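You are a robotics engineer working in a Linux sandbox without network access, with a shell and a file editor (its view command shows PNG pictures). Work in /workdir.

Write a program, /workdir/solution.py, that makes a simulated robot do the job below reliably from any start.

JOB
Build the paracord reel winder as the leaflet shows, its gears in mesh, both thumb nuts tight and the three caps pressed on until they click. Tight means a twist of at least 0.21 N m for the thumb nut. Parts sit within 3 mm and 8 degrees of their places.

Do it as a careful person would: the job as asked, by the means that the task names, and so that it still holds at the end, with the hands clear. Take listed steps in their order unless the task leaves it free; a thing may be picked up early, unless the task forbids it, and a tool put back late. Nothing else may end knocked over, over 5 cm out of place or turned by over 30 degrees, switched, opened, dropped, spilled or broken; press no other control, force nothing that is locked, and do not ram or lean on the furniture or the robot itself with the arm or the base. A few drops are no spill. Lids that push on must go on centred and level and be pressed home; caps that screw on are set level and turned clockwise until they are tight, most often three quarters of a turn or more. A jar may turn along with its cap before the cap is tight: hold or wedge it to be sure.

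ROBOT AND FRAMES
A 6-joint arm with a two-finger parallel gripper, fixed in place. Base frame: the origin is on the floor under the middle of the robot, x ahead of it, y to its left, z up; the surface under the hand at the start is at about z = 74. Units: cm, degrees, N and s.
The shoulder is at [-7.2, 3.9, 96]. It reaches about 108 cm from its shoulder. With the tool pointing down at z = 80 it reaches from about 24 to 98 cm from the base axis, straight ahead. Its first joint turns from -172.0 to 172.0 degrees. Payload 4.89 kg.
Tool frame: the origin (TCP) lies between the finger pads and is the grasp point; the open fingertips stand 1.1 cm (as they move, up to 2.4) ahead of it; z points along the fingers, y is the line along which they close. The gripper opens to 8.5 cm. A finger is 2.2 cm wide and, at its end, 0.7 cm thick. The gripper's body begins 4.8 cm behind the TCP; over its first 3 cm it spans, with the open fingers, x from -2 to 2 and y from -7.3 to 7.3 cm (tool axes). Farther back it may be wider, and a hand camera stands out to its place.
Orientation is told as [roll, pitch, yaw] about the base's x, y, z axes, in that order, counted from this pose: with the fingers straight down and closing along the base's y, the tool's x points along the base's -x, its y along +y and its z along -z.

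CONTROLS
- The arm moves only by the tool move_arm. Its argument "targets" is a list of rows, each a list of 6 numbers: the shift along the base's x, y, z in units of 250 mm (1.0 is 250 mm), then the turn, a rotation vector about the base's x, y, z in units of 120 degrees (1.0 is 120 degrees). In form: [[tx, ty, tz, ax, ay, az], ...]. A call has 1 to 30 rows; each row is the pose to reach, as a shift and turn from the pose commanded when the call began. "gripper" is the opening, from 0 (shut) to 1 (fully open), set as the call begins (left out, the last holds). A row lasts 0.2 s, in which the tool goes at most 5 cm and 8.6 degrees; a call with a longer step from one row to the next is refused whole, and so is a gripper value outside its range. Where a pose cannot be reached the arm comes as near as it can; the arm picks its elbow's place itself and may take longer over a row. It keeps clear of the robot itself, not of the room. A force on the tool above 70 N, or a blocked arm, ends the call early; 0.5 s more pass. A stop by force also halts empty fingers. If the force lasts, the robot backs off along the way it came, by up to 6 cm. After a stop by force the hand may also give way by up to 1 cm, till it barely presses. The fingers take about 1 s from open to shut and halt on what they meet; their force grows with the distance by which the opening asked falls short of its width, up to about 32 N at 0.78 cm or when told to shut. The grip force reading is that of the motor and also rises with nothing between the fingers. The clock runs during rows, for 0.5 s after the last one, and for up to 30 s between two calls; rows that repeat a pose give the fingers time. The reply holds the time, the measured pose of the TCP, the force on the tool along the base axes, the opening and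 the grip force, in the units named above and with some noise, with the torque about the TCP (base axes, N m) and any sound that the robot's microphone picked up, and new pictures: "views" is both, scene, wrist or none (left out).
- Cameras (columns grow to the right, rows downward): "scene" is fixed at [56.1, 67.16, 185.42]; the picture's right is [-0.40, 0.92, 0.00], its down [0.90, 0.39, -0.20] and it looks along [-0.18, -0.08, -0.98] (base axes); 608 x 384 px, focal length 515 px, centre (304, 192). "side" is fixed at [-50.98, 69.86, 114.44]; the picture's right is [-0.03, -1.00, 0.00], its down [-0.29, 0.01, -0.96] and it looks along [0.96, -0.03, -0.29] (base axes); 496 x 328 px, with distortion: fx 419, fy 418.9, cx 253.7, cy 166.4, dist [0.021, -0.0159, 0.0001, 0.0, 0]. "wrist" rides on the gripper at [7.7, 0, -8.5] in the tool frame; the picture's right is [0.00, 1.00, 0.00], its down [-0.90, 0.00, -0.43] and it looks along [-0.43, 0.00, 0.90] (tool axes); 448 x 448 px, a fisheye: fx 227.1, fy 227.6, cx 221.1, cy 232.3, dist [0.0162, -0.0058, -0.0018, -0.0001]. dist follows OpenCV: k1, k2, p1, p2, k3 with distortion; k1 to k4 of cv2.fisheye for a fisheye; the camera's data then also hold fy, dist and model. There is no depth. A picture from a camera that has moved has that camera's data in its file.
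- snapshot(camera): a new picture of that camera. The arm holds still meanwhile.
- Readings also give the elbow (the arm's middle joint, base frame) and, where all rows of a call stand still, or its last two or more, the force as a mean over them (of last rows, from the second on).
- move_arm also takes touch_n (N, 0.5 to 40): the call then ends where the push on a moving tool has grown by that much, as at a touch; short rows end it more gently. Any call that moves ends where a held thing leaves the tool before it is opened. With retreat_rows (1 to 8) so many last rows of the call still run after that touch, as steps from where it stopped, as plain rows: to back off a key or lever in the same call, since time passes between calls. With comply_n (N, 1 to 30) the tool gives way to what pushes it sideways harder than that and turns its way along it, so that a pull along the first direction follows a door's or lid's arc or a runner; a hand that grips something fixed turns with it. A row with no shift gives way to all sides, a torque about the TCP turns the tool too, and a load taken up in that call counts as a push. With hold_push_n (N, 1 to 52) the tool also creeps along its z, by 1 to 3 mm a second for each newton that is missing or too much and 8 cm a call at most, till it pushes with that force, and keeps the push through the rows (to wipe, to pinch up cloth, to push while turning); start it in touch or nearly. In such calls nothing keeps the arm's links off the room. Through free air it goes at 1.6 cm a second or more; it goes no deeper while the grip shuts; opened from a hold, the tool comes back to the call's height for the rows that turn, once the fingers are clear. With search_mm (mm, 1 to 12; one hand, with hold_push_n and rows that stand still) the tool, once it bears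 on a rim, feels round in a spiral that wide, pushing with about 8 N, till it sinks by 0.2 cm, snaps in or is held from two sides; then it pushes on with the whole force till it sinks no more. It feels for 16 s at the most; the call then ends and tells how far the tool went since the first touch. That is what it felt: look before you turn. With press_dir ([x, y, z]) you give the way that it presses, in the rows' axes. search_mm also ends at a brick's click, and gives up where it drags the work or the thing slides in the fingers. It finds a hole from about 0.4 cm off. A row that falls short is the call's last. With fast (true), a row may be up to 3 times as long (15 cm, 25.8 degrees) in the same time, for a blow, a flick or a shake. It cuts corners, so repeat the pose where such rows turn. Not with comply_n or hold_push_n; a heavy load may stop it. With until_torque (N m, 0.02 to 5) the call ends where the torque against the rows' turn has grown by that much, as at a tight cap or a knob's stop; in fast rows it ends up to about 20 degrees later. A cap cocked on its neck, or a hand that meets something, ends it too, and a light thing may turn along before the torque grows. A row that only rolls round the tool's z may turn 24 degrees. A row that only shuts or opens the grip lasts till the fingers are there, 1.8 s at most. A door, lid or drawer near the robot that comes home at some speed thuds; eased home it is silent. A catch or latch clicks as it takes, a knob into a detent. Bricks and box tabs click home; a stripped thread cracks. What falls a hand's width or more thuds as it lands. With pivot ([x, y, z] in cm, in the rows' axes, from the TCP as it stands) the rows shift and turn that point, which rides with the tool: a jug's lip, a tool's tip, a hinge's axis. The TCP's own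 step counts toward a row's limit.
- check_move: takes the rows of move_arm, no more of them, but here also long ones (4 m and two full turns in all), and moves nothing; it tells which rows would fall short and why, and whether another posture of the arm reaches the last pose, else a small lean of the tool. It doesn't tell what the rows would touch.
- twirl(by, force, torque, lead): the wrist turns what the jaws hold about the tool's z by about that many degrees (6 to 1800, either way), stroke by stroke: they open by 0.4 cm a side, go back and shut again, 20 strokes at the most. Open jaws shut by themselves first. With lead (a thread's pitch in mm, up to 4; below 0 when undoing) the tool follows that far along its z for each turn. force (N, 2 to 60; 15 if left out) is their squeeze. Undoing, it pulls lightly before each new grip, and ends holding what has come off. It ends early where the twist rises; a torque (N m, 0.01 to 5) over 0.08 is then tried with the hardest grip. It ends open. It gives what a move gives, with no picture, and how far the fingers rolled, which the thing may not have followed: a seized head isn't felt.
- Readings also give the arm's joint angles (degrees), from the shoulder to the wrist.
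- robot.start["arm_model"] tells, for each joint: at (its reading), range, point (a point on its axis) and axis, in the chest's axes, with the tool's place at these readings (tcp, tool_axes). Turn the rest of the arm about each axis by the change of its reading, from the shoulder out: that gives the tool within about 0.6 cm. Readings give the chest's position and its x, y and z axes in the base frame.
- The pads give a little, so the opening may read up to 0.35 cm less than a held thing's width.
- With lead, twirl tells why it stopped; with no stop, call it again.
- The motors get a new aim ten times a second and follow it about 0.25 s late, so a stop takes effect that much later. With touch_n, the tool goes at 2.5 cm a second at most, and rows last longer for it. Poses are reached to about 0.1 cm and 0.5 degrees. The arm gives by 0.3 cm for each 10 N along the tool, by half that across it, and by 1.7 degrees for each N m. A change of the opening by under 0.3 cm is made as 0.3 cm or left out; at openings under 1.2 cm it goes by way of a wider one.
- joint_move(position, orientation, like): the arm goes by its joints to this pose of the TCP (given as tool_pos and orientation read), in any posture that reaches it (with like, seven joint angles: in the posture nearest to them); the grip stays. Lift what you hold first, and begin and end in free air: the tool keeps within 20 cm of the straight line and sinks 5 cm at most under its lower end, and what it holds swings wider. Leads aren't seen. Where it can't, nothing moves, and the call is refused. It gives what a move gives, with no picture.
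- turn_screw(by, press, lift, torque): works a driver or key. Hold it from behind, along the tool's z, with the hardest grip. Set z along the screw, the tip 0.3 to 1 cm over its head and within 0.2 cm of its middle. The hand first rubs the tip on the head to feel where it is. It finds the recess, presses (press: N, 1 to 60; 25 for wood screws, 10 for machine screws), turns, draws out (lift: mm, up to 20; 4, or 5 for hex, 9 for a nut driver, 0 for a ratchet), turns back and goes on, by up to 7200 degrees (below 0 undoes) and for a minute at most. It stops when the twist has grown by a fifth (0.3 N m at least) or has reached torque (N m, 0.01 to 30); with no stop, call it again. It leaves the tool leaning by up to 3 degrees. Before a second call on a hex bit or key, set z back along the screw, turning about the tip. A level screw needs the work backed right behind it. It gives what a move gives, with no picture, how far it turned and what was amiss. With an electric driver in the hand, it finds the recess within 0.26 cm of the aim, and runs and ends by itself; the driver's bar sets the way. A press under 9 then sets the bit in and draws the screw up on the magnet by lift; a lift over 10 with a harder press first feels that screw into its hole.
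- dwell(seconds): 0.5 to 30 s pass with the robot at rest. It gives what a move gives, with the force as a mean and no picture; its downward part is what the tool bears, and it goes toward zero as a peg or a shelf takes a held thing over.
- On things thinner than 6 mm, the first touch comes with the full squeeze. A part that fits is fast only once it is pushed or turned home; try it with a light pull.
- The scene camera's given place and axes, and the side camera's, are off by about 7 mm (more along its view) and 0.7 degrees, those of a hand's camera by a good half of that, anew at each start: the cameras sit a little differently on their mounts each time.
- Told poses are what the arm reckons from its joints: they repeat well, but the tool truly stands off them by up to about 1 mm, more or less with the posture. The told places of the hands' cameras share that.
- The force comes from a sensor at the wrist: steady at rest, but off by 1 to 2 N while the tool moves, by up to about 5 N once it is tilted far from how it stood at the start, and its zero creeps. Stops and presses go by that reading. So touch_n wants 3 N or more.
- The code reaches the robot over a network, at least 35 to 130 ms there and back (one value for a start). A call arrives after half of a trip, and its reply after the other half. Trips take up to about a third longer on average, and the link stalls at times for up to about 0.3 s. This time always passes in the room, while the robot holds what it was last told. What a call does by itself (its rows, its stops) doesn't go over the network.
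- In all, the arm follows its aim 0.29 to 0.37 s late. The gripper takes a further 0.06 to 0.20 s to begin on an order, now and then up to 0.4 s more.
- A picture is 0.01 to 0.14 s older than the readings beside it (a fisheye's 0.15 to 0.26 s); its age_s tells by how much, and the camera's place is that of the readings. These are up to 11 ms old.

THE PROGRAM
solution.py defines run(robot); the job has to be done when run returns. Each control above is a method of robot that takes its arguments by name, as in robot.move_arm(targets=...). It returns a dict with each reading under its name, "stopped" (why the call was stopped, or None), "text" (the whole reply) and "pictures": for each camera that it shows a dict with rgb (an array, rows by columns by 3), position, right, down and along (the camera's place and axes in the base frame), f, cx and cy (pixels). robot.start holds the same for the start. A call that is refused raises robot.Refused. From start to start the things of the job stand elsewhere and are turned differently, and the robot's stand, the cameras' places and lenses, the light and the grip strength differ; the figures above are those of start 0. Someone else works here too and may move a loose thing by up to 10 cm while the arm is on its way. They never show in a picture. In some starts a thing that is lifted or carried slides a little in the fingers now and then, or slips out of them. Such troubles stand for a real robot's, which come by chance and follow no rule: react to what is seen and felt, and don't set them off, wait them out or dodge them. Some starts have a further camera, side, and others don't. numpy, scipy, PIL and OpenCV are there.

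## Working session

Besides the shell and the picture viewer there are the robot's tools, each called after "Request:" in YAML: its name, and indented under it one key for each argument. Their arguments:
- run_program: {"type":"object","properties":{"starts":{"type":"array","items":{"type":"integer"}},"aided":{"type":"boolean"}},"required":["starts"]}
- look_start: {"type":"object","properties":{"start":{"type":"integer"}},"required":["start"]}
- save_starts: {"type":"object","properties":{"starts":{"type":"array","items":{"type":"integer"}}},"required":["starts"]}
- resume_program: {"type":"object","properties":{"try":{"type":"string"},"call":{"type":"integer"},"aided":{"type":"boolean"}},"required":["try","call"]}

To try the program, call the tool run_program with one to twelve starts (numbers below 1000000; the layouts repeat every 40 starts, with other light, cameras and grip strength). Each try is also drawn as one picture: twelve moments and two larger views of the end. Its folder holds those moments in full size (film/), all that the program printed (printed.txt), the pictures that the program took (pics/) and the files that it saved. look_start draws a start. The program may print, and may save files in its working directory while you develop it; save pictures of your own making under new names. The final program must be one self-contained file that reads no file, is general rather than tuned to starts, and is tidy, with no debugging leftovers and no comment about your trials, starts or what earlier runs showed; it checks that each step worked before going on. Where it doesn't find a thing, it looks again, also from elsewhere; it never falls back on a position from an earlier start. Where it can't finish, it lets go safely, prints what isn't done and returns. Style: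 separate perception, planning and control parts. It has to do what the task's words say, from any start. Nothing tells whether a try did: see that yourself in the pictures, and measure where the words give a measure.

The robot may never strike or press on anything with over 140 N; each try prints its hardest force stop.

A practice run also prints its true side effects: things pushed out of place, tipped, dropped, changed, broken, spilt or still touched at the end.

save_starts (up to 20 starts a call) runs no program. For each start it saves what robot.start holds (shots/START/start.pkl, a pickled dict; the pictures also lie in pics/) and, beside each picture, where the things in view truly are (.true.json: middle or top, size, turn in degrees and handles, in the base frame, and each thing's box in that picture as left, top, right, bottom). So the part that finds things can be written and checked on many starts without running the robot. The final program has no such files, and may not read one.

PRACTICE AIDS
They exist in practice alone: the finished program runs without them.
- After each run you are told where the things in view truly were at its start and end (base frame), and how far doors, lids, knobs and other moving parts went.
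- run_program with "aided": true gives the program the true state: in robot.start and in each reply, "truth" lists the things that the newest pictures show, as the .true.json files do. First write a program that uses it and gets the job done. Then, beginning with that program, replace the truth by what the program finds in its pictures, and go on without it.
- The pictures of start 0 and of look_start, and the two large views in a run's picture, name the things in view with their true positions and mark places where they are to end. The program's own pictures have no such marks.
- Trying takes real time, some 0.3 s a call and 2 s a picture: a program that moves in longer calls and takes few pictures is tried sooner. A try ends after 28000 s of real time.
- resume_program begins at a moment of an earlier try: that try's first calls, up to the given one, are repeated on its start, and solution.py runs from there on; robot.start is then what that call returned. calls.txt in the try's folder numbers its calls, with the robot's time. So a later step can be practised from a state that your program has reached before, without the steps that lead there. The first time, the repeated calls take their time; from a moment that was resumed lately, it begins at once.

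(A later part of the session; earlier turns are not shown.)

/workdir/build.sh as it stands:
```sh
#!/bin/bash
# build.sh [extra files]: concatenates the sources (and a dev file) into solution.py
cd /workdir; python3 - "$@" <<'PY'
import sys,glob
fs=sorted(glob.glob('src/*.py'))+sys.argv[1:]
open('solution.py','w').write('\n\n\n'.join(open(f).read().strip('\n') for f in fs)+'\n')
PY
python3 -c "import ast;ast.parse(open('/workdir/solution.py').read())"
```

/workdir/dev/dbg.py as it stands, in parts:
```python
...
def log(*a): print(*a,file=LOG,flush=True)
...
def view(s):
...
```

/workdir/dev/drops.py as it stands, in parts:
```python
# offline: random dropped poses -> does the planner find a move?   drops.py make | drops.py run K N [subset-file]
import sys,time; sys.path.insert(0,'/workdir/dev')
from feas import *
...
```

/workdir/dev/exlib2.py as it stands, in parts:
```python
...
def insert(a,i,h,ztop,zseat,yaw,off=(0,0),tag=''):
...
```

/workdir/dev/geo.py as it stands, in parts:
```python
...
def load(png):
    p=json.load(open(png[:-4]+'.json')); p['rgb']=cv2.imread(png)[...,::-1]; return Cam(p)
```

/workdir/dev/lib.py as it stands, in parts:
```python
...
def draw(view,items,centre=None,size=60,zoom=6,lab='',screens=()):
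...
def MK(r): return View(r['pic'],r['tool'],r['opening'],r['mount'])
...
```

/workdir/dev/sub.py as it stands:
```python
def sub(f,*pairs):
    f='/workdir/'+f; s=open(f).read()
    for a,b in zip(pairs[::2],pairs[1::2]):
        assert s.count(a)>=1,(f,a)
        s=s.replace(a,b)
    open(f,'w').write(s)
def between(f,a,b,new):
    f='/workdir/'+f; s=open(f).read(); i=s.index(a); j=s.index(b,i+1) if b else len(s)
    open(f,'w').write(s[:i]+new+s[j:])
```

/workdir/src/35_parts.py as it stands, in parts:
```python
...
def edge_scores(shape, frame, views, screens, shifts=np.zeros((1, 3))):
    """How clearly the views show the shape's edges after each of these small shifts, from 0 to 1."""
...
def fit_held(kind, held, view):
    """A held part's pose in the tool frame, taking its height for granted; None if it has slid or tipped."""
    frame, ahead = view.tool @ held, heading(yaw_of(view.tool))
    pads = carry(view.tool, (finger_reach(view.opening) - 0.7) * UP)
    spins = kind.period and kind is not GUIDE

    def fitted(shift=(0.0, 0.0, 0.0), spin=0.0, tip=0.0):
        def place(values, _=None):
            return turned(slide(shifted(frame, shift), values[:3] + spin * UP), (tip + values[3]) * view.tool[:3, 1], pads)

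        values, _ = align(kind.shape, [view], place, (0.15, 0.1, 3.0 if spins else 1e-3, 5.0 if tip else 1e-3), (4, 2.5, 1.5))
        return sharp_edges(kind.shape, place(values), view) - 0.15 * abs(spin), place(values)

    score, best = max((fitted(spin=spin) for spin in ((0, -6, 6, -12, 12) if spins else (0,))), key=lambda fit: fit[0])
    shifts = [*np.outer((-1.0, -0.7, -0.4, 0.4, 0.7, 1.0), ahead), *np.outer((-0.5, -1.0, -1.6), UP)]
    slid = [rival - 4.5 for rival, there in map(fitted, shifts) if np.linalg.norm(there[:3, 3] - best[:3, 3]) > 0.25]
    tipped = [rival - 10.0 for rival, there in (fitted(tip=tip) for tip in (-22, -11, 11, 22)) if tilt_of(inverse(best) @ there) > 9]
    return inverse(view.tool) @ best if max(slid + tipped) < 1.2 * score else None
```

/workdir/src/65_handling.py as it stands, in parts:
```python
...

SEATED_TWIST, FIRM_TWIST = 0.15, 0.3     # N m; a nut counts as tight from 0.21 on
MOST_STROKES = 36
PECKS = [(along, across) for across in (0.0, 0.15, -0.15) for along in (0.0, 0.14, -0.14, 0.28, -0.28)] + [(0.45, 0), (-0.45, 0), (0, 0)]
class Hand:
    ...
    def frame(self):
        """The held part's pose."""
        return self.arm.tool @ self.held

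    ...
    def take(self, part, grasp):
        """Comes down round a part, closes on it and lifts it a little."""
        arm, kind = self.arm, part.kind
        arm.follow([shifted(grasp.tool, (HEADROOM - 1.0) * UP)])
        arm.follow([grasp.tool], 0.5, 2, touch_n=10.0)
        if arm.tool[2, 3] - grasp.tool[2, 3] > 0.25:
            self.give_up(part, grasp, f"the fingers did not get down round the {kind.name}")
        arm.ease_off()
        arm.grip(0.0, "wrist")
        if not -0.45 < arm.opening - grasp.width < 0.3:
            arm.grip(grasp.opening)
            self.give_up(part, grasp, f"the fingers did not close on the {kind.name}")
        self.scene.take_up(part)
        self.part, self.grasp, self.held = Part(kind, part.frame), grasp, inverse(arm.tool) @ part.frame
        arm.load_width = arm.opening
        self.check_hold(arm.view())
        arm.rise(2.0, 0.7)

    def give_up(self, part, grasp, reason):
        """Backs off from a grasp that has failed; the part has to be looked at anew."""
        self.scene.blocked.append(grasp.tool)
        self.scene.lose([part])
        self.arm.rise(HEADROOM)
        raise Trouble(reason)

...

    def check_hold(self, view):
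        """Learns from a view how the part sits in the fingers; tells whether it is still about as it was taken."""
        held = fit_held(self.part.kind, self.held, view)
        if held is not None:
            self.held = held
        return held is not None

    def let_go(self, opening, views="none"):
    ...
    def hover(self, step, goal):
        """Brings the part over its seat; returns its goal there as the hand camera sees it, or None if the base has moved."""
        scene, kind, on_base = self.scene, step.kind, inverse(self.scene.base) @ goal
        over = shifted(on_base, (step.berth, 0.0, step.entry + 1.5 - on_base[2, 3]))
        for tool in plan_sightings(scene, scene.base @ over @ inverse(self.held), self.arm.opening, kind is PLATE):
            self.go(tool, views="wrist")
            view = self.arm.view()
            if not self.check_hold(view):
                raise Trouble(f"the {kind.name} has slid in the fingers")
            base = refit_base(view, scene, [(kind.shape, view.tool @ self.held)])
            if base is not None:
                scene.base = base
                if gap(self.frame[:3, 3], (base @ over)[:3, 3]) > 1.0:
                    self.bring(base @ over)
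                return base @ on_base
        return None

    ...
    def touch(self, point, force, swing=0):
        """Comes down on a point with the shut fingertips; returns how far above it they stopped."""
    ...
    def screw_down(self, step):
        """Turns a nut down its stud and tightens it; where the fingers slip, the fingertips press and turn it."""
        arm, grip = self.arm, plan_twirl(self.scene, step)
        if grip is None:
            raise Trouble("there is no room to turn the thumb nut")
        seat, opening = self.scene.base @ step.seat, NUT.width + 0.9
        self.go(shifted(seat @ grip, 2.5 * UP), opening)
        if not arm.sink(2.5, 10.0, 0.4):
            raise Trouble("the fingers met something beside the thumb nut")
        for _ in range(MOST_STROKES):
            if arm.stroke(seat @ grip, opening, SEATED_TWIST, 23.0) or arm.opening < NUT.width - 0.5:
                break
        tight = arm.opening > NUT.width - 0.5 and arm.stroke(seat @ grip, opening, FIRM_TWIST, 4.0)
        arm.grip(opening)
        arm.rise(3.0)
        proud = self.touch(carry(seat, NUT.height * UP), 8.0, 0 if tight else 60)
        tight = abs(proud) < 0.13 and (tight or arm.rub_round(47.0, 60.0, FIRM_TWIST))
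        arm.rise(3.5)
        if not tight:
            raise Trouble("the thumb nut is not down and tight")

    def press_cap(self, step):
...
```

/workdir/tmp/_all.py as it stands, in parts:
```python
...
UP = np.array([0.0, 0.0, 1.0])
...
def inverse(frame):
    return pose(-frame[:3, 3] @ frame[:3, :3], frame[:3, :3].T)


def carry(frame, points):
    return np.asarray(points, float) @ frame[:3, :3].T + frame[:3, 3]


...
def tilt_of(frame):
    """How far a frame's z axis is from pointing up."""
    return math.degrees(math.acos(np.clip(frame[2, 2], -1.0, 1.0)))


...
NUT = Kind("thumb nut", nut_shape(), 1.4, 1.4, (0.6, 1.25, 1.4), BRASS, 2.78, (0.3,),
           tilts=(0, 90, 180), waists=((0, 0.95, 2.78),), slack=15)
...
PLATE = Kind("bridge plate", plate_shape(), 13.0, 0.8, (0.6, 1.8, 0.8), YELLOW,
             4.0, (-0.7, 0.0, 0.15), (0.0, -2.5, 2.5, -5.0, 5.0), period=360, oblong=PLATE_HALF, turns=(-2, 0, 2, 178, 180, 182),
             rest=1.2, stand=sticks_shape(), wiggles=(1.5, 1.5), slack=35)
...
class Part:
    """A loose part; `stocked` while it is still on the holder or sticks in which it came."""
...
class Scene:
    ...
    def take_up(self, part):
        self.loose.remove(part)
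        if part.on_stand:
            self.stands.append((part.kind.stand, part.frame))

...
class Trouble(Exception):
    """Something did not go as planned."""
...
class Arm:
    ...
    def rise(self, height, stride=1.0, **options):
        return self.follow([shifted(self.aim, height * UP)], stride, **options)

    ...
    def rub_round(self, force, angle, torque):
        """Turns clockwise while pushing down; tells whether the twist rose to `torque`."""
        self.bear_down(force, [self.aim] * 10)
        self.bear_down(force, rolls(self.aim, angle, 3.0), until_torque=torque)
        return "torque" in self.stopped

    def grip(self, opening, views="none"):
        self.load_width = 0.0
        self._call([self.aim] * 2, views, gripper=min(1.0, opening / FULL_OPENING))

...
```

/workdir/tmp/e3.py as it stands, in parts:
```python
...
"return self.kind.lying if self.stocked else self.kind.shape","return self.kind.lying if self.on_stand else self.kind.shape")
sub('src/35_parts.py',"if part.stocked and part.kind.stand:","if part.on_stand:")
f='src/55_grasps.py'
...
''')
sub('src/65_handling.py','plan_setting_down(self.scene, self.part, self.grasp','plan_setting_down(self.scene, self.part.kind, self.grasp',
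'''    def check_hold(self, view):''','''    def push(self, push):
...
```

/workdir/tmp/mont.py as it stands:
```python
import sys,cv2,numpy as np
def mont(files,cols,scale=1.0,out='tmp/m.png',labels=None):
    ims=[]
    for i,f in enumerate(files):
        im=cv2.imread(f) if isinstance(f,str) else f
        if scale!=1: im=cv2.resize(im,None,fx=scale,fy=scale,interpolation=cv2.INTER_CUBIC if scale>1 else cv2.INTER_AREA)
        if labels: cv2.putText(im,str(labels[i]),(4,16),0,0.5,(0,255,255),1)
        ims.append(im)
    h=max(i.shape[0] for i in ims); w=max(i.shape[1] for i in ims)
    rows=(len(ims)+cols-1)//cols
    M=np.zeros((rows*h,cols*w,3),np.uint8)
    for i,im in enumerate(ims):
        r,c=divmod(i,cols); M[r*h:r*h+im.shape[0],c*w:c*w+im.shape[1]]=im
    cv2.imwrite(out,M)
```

```bash
cd /workdir; awk '/complete \(bridge/{f=1} f' runs/052_start170/log.txt | grep -v "fit_held\|refit_base\|find_\|recognise" | cut -c1-170 | head -70; echo; awk '/complete \(pillar@9/{f=1} /complete \(bridge/{print; exit} f' runs/052_start178/log.txt | cut -c1-170
```

```text
   complete (bridge plate@-1.8) -> None t563 #209 F-0.1 w0.00  (43s)
   plan_move  -> (thumb nut[46.3  26.63 74.01]/0.0,G[c0.0 lean0 yaw0 o4.8],R[c0.0 [39.02 64.   79.61]/4.3],True)  
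   aim_at  -> True t569 #211 F0.0 w4.80  
   take  -> None t577 #215 F-0.5 w2.79  foot[ 19.08 -20.88   1.99] 
   hover  -> [38.95 64.1  79.61]/4.2 t583 #216 F0.0 w2.79  foot[-12.82  -0.     8.3 ] 
   sink (0.99,10.00,0.20) -> False t587 #218 F3.8 w2.79 S foot[-12.77  -0.05   6.3 ] 
   lower  -> None t587 #218 F3.8 w2.79 S foot[-12.77  -0.05   6.3 ] 
   is_seated  -> True  
   sink (2.50,10.00,0.40) -> True t598 #224 F-0.4 w3.81  
   STOP stopped in row 4: the torque grew by the amount asked; the commanded pose is now the measured one #290 [0.12, 0.11, -0.25]
   sink (2.54,8.00,0.15) -> False t784 #297 F0.2 w0.00 S 
   touch  -> -0.07 t784 #297 F0.2 w0.00 S 
   STOP stopped in row 3: the torque grew by the amount asked; the commanded pose is now the measured one #299 [-0.03, 0.07, -0.01]
   rub_round (47.00,60.00,0.30) -> True t788 #299 F3.2 w0.00 S 
   screw_down  -> None t790 #300 F-0.5 w0.00  (150s)
   complete (thumb nut@-12.9) -> None t790 #300 F-0.5 w0.00  (167s)
   plan_move  -> (thumb nut[65.6  34.53 74.01]/-0.0,G[c0.0 lean0 yaw-40 o4.8],R[c0.0 [54.55 48.03 79.61]/4.2],True)  
   aim_at  -> True t796 #302 F0.0 w4.80  
   take  -> None t804 #306 F-0.7 w2.79  foot[26.83 -1.49  1.99] 
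   hover  -> [54.55 48.12 79.61]/3.9 t807 #307 F0.0 w2.75  foot[ 9.5  -0.1   8.31] 
   sink (0.94,10.00,0.20) -> True t812 #309 F5.4 w2.75  foot[ 9.52 -0.07  6.37] 
   lower  -> None t812 #309 F5.4 w2.75  foot[ 9.52 -0.07  6.37] 
   is_seated  -> True  
   sink (2.50,10.00,0.40) -> True t824 #315 F-0.3 w3.81  
   STOP stopped in row 4: the torque grew by the amount asked; the commanded pose is now the measured one #365 [-0.05, 0.03, -0.23]
   sink (2.54,8.00,0.15) -> False t959 #372 F0.9 w0.00 S 
   touch  -> -0.07 t959 #372 F0.9 w0.00 S 
   rub_round (47.00,60.00,0.30) -> False t968 #374 F48.3 w0.00  
  ! screw_down the thumb nut is not down and tight #375
   doubt  -> None t972 #376 F-0.1 w0.00  
   search (thumb nut[54.55 48.12 79.61]/-46.1,thumb nut@9.4) -> thumb nut[54.58 48.08 79.61]/-46.1 t1022 #395 F0.0 w8.47  (31s)
   sink (2.50,10.00,0.40) -> True t1038 #398 F0.3 w3.72  
   STOP stopped in row 3: the torque grew by the amount asked; the commanded pose is now the measured one #400 [-0.06, 0.1, -0.05]
   sink (2.54,8.00,0.15) -> False t1065 #407 F0.3 w0.00 S 
   touch  -> -0.05 t1065 #407 F0.3 w0.00 S 
   rub_round (47.00,60.00,0.30) -> False t1075 #409 F46.4 w0.00  
  ! screw_down the thumb nut is not down and tight #410
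   doubt  -> None t1079 #411 F-0.8 w0.00  
   search (thumb nut[54.55 48.12 79.61]/-46.1,thumb nut@9.4) -> thumb nut[54.56 48.07 79.61]/-46.1 t1128 #430 F0.0 w8.47  (37s)
   sink (2.50,10.00,0.40) -> True t1150 #433 F-0.0 w3.72  
   STOP stopped in row 3: the torque grew by the amount asked; the commanded pose is now the measured one #435 [-0.13, 0.01, -0.02]
   sink (2.54,8.00,0.15) -> False t1176 #442 F0.8 w0.00 S 
   touch  -> -0.07 t1176 #442 F0.8 w0.00 S 
   STOP stopped in row 3: the torque grew by the amount asked; the commanded pose is now the measured one #444 [-0.1, 0.04, 0.0]
   rub_round (47.00,60.00,0.30) -> True t1180 #444 F4.1 w0.00 S 
   screw_down  -> None t1182 #445 F-0.7 w0.00  (32s)
   complete (thumb nut@9.4) -> None t1182 #445 F-0.7 w0.00  (262s)
   plan_move  -> (reel[77.09 22.74 74.01]/44.4,G[c3.1 lean20 yaw-36 o8.2],R[c0.0 [50.06 52.78 79.77]/43.9],True)  
   aim_at  -> True t1188 #447 F0.0 w8.21  
   take  -> None t1197 #451 F-0.6 w6.05  foot[43.55 -1.36  1.98] 
   hover  -> [50.07 52.74 79.77]/43.8 t1202 #452 F0.0 w6.05  foot[ 2.89  0.06 12.36] 
   sink (5.57,10.00,0.20) -> True t1211 #454 F3.3 w6.05  foot[3.06 0.03 5.79] 
   lower  -> None t1211 #454 F3.3 w6.05  foot[3.06 0.03 5.79] 
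   is_seated  -> True  
   complete (reel@3.0) -> None t1216 #457 F0.0 w7.24  (23s)
   plan_move  -> (crank[67.82 26.56 74.01]/53.9,G[c0.0 lean0 yaw54 o5.1],R[c0.7 [42.91 60.2  79.77]/43.8],True)  
   aim_at  -> True t1222 #459 F0.0 w5.04  
   take  -> None t1230 #463 F-0.5 w3.08  foot[34.18 -5.14  1.98] 
   hover  -> [42.88 60.17 79.77]/44.0 t1236 #464 F0.0 w3.08  foot[-7.39  0.03  9.71] 
   sink (2.84,10.00,0.20) -> True t1242 #466 F3.3 w3.08  foot[-7.33  0.05  5.75] 
   lower  -> None t1242 #466 F3.3 w3.08  foot[-7.33  0.05  5.75] 
   is_seated  -> True  
   complete (crank@-7.4) -> None t1247 #469 F0.0 w4.07  
   plan_move  -> (cap[65.1  43.47 74.01]/0.0,G[c0.0 lean0 yaw10 o4.4],R[c0.0 [42.88 60.17 81.37]/4.0],True)  
   aim_at  -> True t1253 #471 F0.0 w4.36  
   take  -> None t1261 #475 F-0.3 w2.35  foot[20.16  4.53  2.02] 
   hover  -> [42.91 60.18 81.37]/3.9 t1265 #476 F0.0 w2.35  foot[-7.46 -0.02  9.74] 
   sink (1.10,10.00,0.20) -> True t1270 #478 F1.9 w2.35  foot[-7.29  0.    7.5 ] 
   lower  -> None t1270 #478 F1.9 w2.35  foot[-7.29  0.    7.5 ] 
   heard snap #479

   complete (pillar@9.4) -> None t362 #138 F0.1 w2.75  
   plan_move  -> (bridge plate[52.6   9.1  75.33]/-96.3,G[c0.0 lean0 yaw-96 o6.0],R[c0.0 [74.83 11.78 78.93]/-86.4],True)  
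   aim_at  -> True t368 #140 F0.0 w6.09  
   fit_held  -> [-0.08  0.01  1.56]/0.1  
   take  -> None t376 #144 F-1.0 w4.00  foot[ -0.4  -22.39   3.1 ] 
   fit_held  -> None  
  ! hover the bridge plate has slid in the fingers #145
   doubt  -> None t380 #145 F0.0 w4.00  foot[-1.76 -6.99 13.39] 
   sink (3.05,5.00,0.30) -> True t392 #149 F4.1 w4.00  foot[-20.72 -15.04   1.16] 
   set_down  -> None t397 #152 F1.2 w5.03  
   get_free  -> None t397 #152 F1.2 w5.03  
   find_fallen  -> (183.09,bridge plate[58.56 29.76 74.13]/-80.5)  (21s)
   find_fallen  -> (822.98,bridge plate[58.59 29.78 74.13]/-80.5)  
   find_fallen  -> (0.00,None)  
   find_propped  -> (521.73,bridge plate[58.59 29.79 74.15]/-80.5)  
   recognise  -> (822.98,bridge plate[58.59 29.78 74.13]/-80.5) t437 #162 F0.0 w8.50  (44s)
   search (bridge plate[58.67 29.76 75.35]/-80.3/t5,bridge plate@-1.8) -> bridge plate[58.59 29.78 74.13]/-80.5 t437 #162 F0.0 w8.50  (45s)
   plan_move  -> (bridge plate[58.59 29.78 74.13]/-80.5,G[c0.4 lean0 yaw100 o6.0],R[c0.0 [74.83 11.78 78.93]/-86.4],True)  
   aim_at  -> True t453 #164 F0.0 w6.04  
   fit_held  -> [0.02 0.05 2.3 ]/-179.5  
   take  -> None t461 #168 F-1.8 w4.00  foot[-20.7  -15.14   1.91] 
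   fit_held  -> [-0.02  0.06  2.3 ]/-179.6  
   refit_base  -> [74.89 10.05 74.13]/-86.6  
   hover  -> [74.79 11.8  78.93]/-86.6 t467 #170 F0.0 w4.00  foot[-1.75 -0.06 12.35] 
   sink (6.57,10.00,0.20) -> False t472 #172 F1.5 w4.00 S foot[-1.74  0.01  9.81] 
   wiggle ([74.8  11.79 83.94],1.50) -> None t478 #173 F2.8 w4.00  foot[-1.77 -0.07  9.78] 
   wiggle  -> None t478 #173 F2.8 w4.00  foot[-1.77 -0.07  9.78] 
   sink (5.13,10.00,0.20) -> False t479 #174 F1.0 w4.00 S foot[-1.78  0.01  9.77] 
   wiggle ([74.8  11.84 83.9 ],1.50) -> None t486 #175 F5.3 w4.00  foot[-1.76 -0.03  9.78] 
   wiggle  -> None t486 #175 F5.3 w4.00  foot[-1.76 -0.03  9.78] 
   sink (5.13,10.00,0.20) -> False t487 #176 F1.7 w4.00 S foot[-1.79 -0.02  9.79] 
   give_way () -> None t490 #177 F6.6 w4.00  foot[-1.77  0.01  9.77] 
   sink (5.12,10.00,0.20) -> False t491 #178 F1.9 w4.00 S foot[-1.8   0.02  9.79] 
   feel_round () -> None t508 #179 F7.1 w4.00  foot[-1.56  0.    9.81] 
   sink (5.16,10.00,0.20) -> False t510 #180 F1.3 w4.00 S foot[-1.54 -0.04  9.82] 
   give_way () -> None t512 #181 F6.8 w4.00  foot[-1.56 -0.07  9.84] 
   sink (5.19,10.00,0.20) -> False t513 #182 F1.5 w4.00 S foot[-1.57 -0.08  9.84] 
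   feel_round () -> None t531 #183 F7.0 w4.00  foot[-1.47  0.02  9.85] 
   sink (5.20,10.00,0.20) -> False t532 #184 F1.6 w4.00 S foot[-1.37  0.08  9.84] 
  ! lower the bridge plate does not go into its place #184
   doubt  -> None t532 #184 F1.6 w4.00 S foot[-1.37  0.08  9.84] 
   sink (3.05,5.00,0.30) -> True t545 #188 F2.7 w4.00  foot[-20.67 -15.11   1.11] 
   set_down  -> None t548 #190 F1.0 w5.03  
   get_free  -> None t548 #190 F1.0 w5.03  
   find_fallen  -> (177.61,bridge plate[57.7  35.15 74.13]/-80.3)  (20s)
   find_fallen  -> (793.06,bridge plate[57.68 35.17 74.13]/-80.2)  
   find_fallen  -> (0.00,None)  
   find_propped  -> (505.87,bridge plate[57.68 35.15 74.15]/-80.2)  
   recognise  -> (793.06,bridge plate[57.68 35.17 74.13]/-80.2) t593 #201 F0.0 w8.50  (44s)
   search (bridge plate[58.57 29.78 75.24]/-80.4/t6,bridge plate@-1.8) -> bridge plate[57.68 35.17 74.13]/-80.2 t593 #201 F0.0 w8.50  (45s)
   plan_move  -> (bridge plate[57.68 35.17 74.13]/-80.2,G[c0.4 lean0 yaw-80 o6.0],R[c4.0 [74.79 11.8  78.93]/-86.6],True)  
   aim_at  -> True t608 #203 F0.0 w6.04  
   fit_held  -> [0.01 0.01 2.21]/-0.1  
   take  -> None t617 #207 F-1.3 w4.00  foot[-26.07 -15.65   2.02] 
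   fit_held  -> [-0.03  0.03  2.21]/-0.1  
   refit_base  -> [74.93  9.98 74.13]/-86.6  
   hover  -> [74.82 11.73 78.93]/-86.6 t624 #209 F0.0 w4.00  foot[-1.71 -0.04 12.34] 
   sink (6.58,10.00,0.20) -> True t633 #212 F5.1 w4.00  foot[-1.75  0.03  4.85] 
   lower  -> None t633 #212 F5.1 w4.00  foot[-1.75  0.03  4.85] 
   is_seated  -> True  
   sink (2.75,15.00,0.15) -> False t647 #218 F0.9 w0.00 S 
   touch  -> -0.05 t647 #218 F0.9 w0.00 S 
   sink (2.75,15.00,0.15) -> False t658 #222 F1.6 w0.00 S 
   touch  -> -0.05 t658 #222 F1.6 w0.00 S 
   seat_plate  -> None t659 #223 F-0.4 w0.00  
   complete (bridge plate@-1.8) -> None t659 #223 F-0.4 w0.00  (229s)
```

```bash
cd /workdir && for f in runs/0[45]*/log.txt; do awk -v f=$f '/plan_move.*bridge plate/{p=1} p&&/fit_held.*\/-?(179|180)/{r=1} p&&/lower|hover the/{if(r)print f, $0; p=0;r=0}' $f; done | cut -c1-150 | head -20; cat > tmp/n5.py <<'E'
exec(open('dev/lib.py').read())
R=pickle.load(open('runs/052_start178/rec.pkl','rb'))
ims=[]
for r in R:
    if 163<r['n']<194:
        v=MK(r); it=[(PLATE.shape,r['tool']@r['held'])] if r['part'] else []
        ims.append(draw(v,it,None,224,1,'%d %s'%(r['n'],r['caller'])))
print(len(ims)); ims=(ims+[ims[0]*0]*6)[:6]
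cv2.imwrite('tmp/m178.png',np.vstack([np.hstack(ims[:3]),np.hstack(ims[3:])]))
E
OMP_NUM_THREADS=1 python3 tmp/n5.py; ls runs/052_start178/film
```

```text
runs/040_start127/log.txt    lower  -> None t435 #158 F2.6 w3.99  foot[-1.75  0.02  4.79] 
runs/040_start131/log.txt   ! hover the part has slipped #176
runs/041_start131/log.txt    lower  -> None t1675 #283 F3.1 w4.00  foot[-1.76 -0.01  4.78] 
runs/042_start129/log.txt    lower  -> None t502 #177 F3.9 w4.02  foot[-1.73  0.06  4.81] 
runs/042_start131/log.txt    lower  -> None t625 #207 F4.1 w4.00  foot[-1.74  0.02  4.8 ] 
runs/042_start3/log.txt    lower  -> None t576 #201 F8.3 w4.00  foot[-1.73  0.01  5.03] 
runs/042_start59/log.txt    lower  -> None t629 #211 F2.9 w4.00  foot[-1.73 -0.03  4.81] 
runs/042_start87/log.txt   ! hover the bridge plate has slid in the fingers #199
runs/042_start96/log.txt    lower  -> None t682 #230 F3.5 w4.00  foot[-1.7  -0.02  4.81] 
runs/046_start139/log.txt    lower  -> None t423 #158 F4.0 w4.00  foot[-1.78  0.01  4.82] 
runs/046_start141/log.txt    lower  -> None t443 #167 F3.0 w4.00  foot[-1.75  0.03  4.79] 
runs/047_start155/log.txt    lower  -> None t412 #153 F5.1 w4.00  foot[-1.7   0.03  4.84] 
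runs/047_start157/log.txt    lower  -> None t429 #151 F5.3 w4.00  foot[-1.77  0.05  4.81] 
runs/047_start159/log.txt    lower  -> None t412 #151 F5.8 w4.00  foot[-1.75 -0.02  4.77] 
runs/051_start172/log.txt    lower  -> None t431 #158 F8.6 w4.00  foot[-1.79 -0.08  4.78] 
runs/052_start173/log.txt    lower  -> None t432 #158 F3.3 w4.00  foot[-1.76  0.05  4.79] 
runs/052_start178/log.txt   ! lower the bridge plate does not go into its place #184
4
00_0s.png
01_40s.png
02_90s.png
03_135s.png
04_195s.png
05_275s.png
06_389s.png
07_573s.png
08_789s.png
09_928s.png
10_1086s.png
11_1214s.png
```

View /workdir/tmp/m178.png

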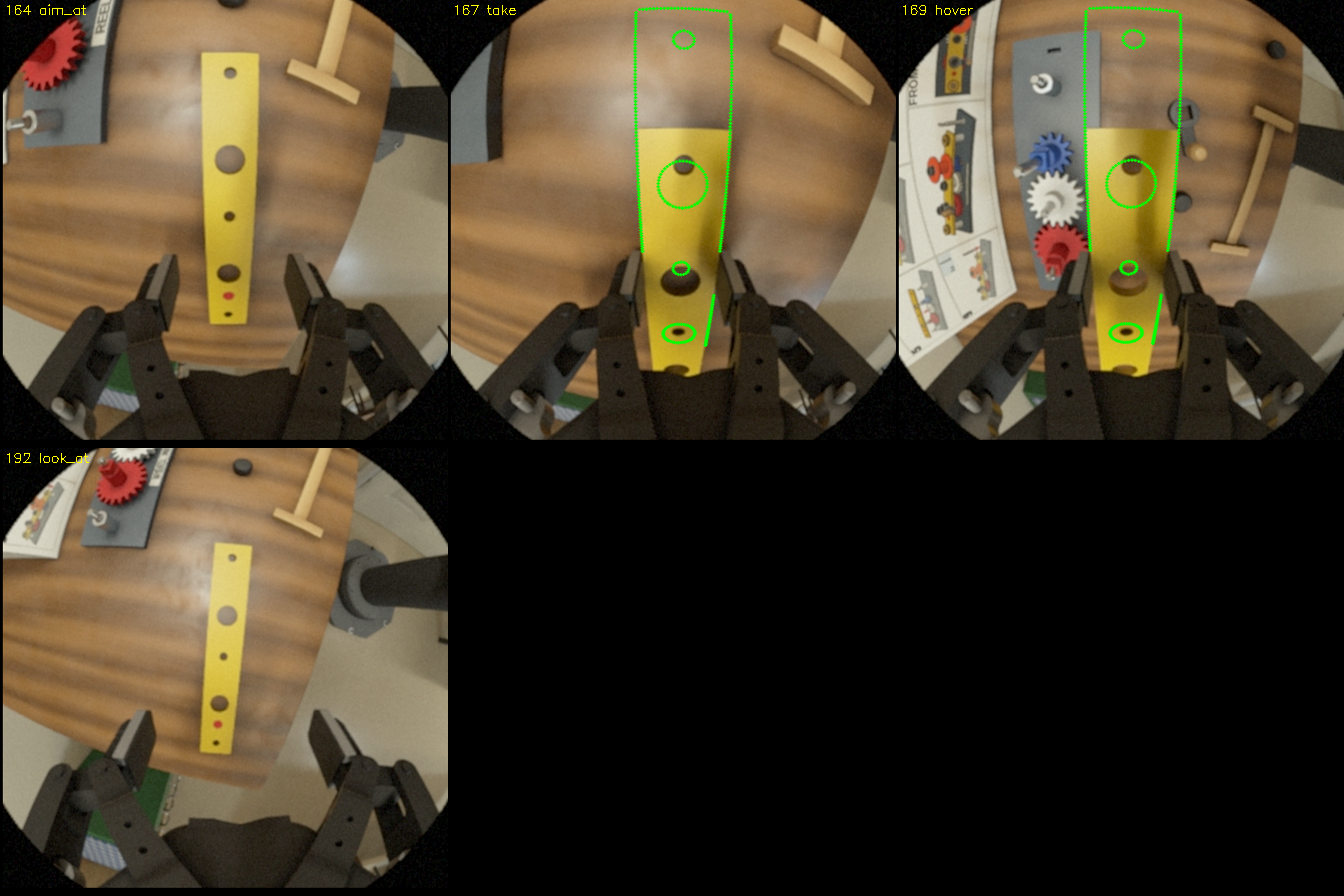

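```bash
cd /workdir && python3 - <<'E'
import sys; sys.path.insert(0,'/workdir/dev')
from sub import sub,between
sub('src/35_parts.py',
'''    shifts = [*np.outer((-1.0, -0.7, -0.4, 0.4, 0.7, 1.0), ahead), *np.outer((-0.5, -1.0, -1.6), UP)]
''','''    shifts = [*np.outer((-1.0, -0.7, -0.4, 0.4, 0.7, 1.0), ahead), *np.outer((-0.5, -1.0, -1.6), UP)]
    if kind is PLATE:
        lengthwise = np.outer(np.arange(-11.0, 11.0, 0.1), frame[:3, 0])
        shifts.append(lengthwise[edge_scores(kind.shape, best, [view], (), lengthwise).argmax()])
''')
sub('src/65_handling.py',
'''SEATED_TWIST, FIRM_TWIST = 0.15, 0.3     # N m; a nut counts as tight from 0.21 on
''','''SEATED_TWIST, AMPLE_TWIST, FIRM_TWIST = 0.15, 0.26, 0.3     # N m; a nut counts as tight from 0.21 on
''',
'''        proud = self.touch(carry(seat, NUT.height * UP), 8.0, 0 if tight else 60)
        tight = abs(proud) < 0.13 and (tight or arm.rub_round(47.0, 60.0, FIRM_TWIST))
        arm.rise(3.5)
        if not tight:
            raise Trouble("the thumb nut is not down and tight")
''','''        for twist in (FIRM_TWIST, AMPLE_TWIST):
            proud = self.touch(carry(seat, NUT.height * UP), 8.0, 0 if tight else 60)
            tight = abs(proud) < 0.13 and (tight or arm.rub_round(49.0, 60.0, twist))
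            arm.rise(3.5)
            if tight:
                return
        raise Trouble("the thumb nut is not down and tight")
''')
E
cat > tmp/n6.py <<'E'
exec(open('dev/lib.py').read())
for run in ['runs/052_start178']+sorted(glob.glob('runs/04[67]_*')+glob.glob('runs/05[12]_*')):
    out=[]
    for r in pickle.load(open(run+'/rec.pkl','rb')):
        if r['part']=='bridge plate' and r['caller'] in('take','hover'):
            out.append('%d:%s'%(r['n'],'ok' if fit_held(PLATE,r['held'],MK(r)) is not None else 'SLID'))
    print(run[5:],*out,'| log slid',open(run+'/log.txt').read().count('bridge plate has slid'),flush=True)
E
OMP_NUM_THREADS=1 python3 tmp/n6.py
```

```text
052_start178 143:ok 145:SLID 167:SLID 169:SLID 206:ok 208:ok | log slid 1
046_start137 175:ok 177:ok | log slid 0
046_start138 154:ok 156:ok | log slid 0
046_start139 152:ok 154:ok | log slid 0
046_start140 152:ok 154:ok | log slid 0
046_start141 161:ok 163:ok | log slid 0
046_start142 149:ok 151:ok | log slid 0
046_start143 151:ok 153:ok | log slid 0
046_start144 151:ok 153:ok | log slid 0
046_start145 152:ok 154:ok 192:ok 194:ok | log slid 0
046_start146 149:ok 151:ok | log slid 0
046_start147 195:ok 197:ok | log slid 0
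046_start148 156:ok 158:ok | log slid 0
047_start149 146:ok 148:ok | log slid 0
047_start150 146:ok 148:ok | log slid 0
047_start151 141:ok 143:ok | log slid 0
047_start152 207:ok 210:ok | log slid 0
047_start153 147:ok 175:ok 177:ok | log slid 0
047_start154 165:ok 167:ok | log slid 0
047_start155 147:ok 149:ok | log slid 0
047_start156 186:ok 188:ok | log slid 0
047_start157 143:ok 145:ok | log slid 0
047_start158 144:ok 146:ok | log slid 0
047_start159 143:ok 145:ok | log slid 0
047_start160 188:ok 190:ok | log slid 0
051_start167 144:ok 146:ok | log slid 0
051_start172 149:ok 152:ok | log slid 0
052_start170 190:ok 192:ok | log slid 0
052_start173 152:ok 154:ok | log slid 0
052_start174 147:ok 150:ok | log slid 0
052_start175 146:ok 148:SLID 170:ok 172:ok | log slid 1
052_start177 144:ok 146:ok | log slid 0
052_start178 143:ok 145:SLID 167:SLID 169:SLID 206:ok 208:ok | log slid 1
052_start179 145:ok 147:ok | log slid 0
052_start212 143:ok 146:ok | log slid 0
```

```bash
cd /workdir && for f in runs/0[345]*/log.txt; do awk -v f=$f '/plan_move/{k=$0} /aim_at/{a=1;next} a&&/fit_held/{n++; if($0~/None/) print f, substr(k,17,100); a=0} END{print "N",n > "/dev/stderr"}' $f; done 2>tmp/cnt.txt | cut -c1-170 | tail -40; awk '{s+=$2} END{print s}' tmp/cnt.txt
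```

```text
runs/033_start1/log.txt  (cap[40.2  48.53 75.51]/-0.0/flip,G[c5.7 lean-55 yaw-60 o4.4],R[c12.2 [27.53 49.6  75.34]/-60.0/t90
runs/033_start1/log.txt  (cap[27.13 49.24 75.29]/-61.0/t90,G[c3.2 lean-45 yaw-61 o4.4],R[c3.1 [27.73 49.25 74.68]/-60.0/t25]
runs/033_start59/log.txt  (cap[47.02 38.34 75.49]/0.0/flip,G[c5.7 lean-55 yaw40 o4.4],R[c12.2 [45.68 38.83 75.32]/30.0/t90],F
runs/033_start59/log.txt  (cap[45.78 38.89 75.27]/30.6/t90,G[c2.6 lean-40 yaw31 o4.4],R[c3.5 [45.98 39.   74.75]/30.0/t30],Fa
runs/033_start6/log.txt  (thumb nut[57.12 37.6  75.44]/0.0/flip,G[c2.8 lean0 yaw120 o4.8],R[c20.3 [20.2  66.98 75.51]/0.0],F
runs/033_start7/log.txt  (bush[46.39 69.19 75.35]/0.0,G[c2.7 lean0 yaw150 o3.8],R[c0.7 [48.64 69.12 75.38]/-1.1],True)  
runs/033_start7/log.txt  (cap[27.31 70.03 75.18]/149.8/t90,G[c2.6 lean-40 yaw150 o4.4],R[c3.5 [26.99 70.14 74.66]/150.0/t30]
runs/039_start11/log.txt  (pillar[34.66 53.43 74.84]/34.2/t91,G[c4.1 lean45 yaw33 o3.8],R[c3.0 [27.24 72.46 77.49]/44.6/t176]
runs/039_start43/log.txt  (bush[82.77 42.54 74.13]/-0.0,G[c5.0 lean10 yaw-85 o2.8],R[c0.7 [71.99 14.36 75.51]/-0.1],True)  
runs/039_start91/log.txt  (bush[23.46 65.47 74.05]/0.0,G[c1.9 lean10 yaw70 o3.8],R[c0.8 [45.67 55.52 75.43]/-65.5],True)  
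runs/040_start125/log.txt  (cord guide[78.6  44.09 74.51]/154.3,G[c6.6 lean40 yaw-26 o2.9],R[c2.4 [58.36 56.01 74.48]/-54.0],T
runs/040_start129/log.txt  (cord guide[95.53 50.89 74.5 ]/44.4,G[c6.6 lean40 yaw44 o2.9],R[c1.7 [73.97 49.4  74.47]/139.6],Tru
runs/041_start131/log.txt  (bridge plate[27.76 71.66 74.85]/-60.0/t3,G[c0.0 lean3 yaw-60 o6.0],R[c0.5 [17.38 59.71 75.2 ]/-60.
runs/041_start131/log.txt  (bridge plate[27.27 72.43 74.82]/-60.1/t3,G[c0.0 lean3 yaw-60 o6.0],R[c0.5 [17.39 59.72 75.24]/-59.
1837
```

```bash
cd /workdir && python3 - <<'E'
import sys; sys.path.insert(0,'/workdir/dev')
from sub import sub,between
sub('src/65_handling.py',
'''        """Comes down round a part, closes on it and lifts it a little."""
''','''        """Comes down round a part, closes on it and lifts it a little.

        The opening shows whether the part is there; of the long plate, only the picture shows where it is held.
        """
''',
'''        if not -0.45 < arm.opening - grasp.width < 0.3:
            arm.grip(grasp.opening)
            self.give_up(part, grasp, f"the fingers did not close on the {kind.name}")
        self.scene.take_up(part)
        self.part, self.grasp, self.held = Part(kind, part.frame), grasp, inverse(arm.tool) @ part.frame
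        arm.load_width = arm.opening
        self.check_hold(arm.view())
''','''        planned = inverse(arm.tool) @ part.frame
        held = fit_held(kind, planned, arm.view())
        if not -0.45 < arm.opening - grasp.width < 0.3 or held is None and kind is PLATE and tilt_of(part.frame) < 1.0:
            arm.grip(grasp.opening)
            self.give_up(part, grasp, f"the fingers did not close on the {kind.name} as planned")
        self.scene.take_up(part)
        self.part, self.grasp, self.held = Part(kind, part.frame), grasp, planned if held is None else held
        arm.load_width = arm.opening
''',
'''    def check_hold(self, view):
        """Learns from a view how the part sits in the fingers; tells whether it is still about as it was taken."""
        held = fit_held(self.part.kind, self.held, view)
        if held is not None:
            self.held = held
        return held is not None
''','''    def check_hold(self, view):
        """Learns from a view how the part sits in the fingers; it has to be still about as it was taken."""
        held = fit_held(self.part.kind, self.held, view)
        if held is None:
            raise Trouble(f"the {self.part.kind.name} has slid in the fingers")
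        self.held = held
''',
'''            if not self.check_hold(view):
                raise Trouble(f"the {kind.name} has slid in the fingers")
''','''            self.check_hold(view)
''')
E
grep -n "check_hold" src/*.py; cp -r src bak/src_053; ./build.sh dev/dbg.py
```

```text
src/65_handling.py:241:    def check_hold(self, view):
src/65_handling.py:284:            self.check_hold(view)
```

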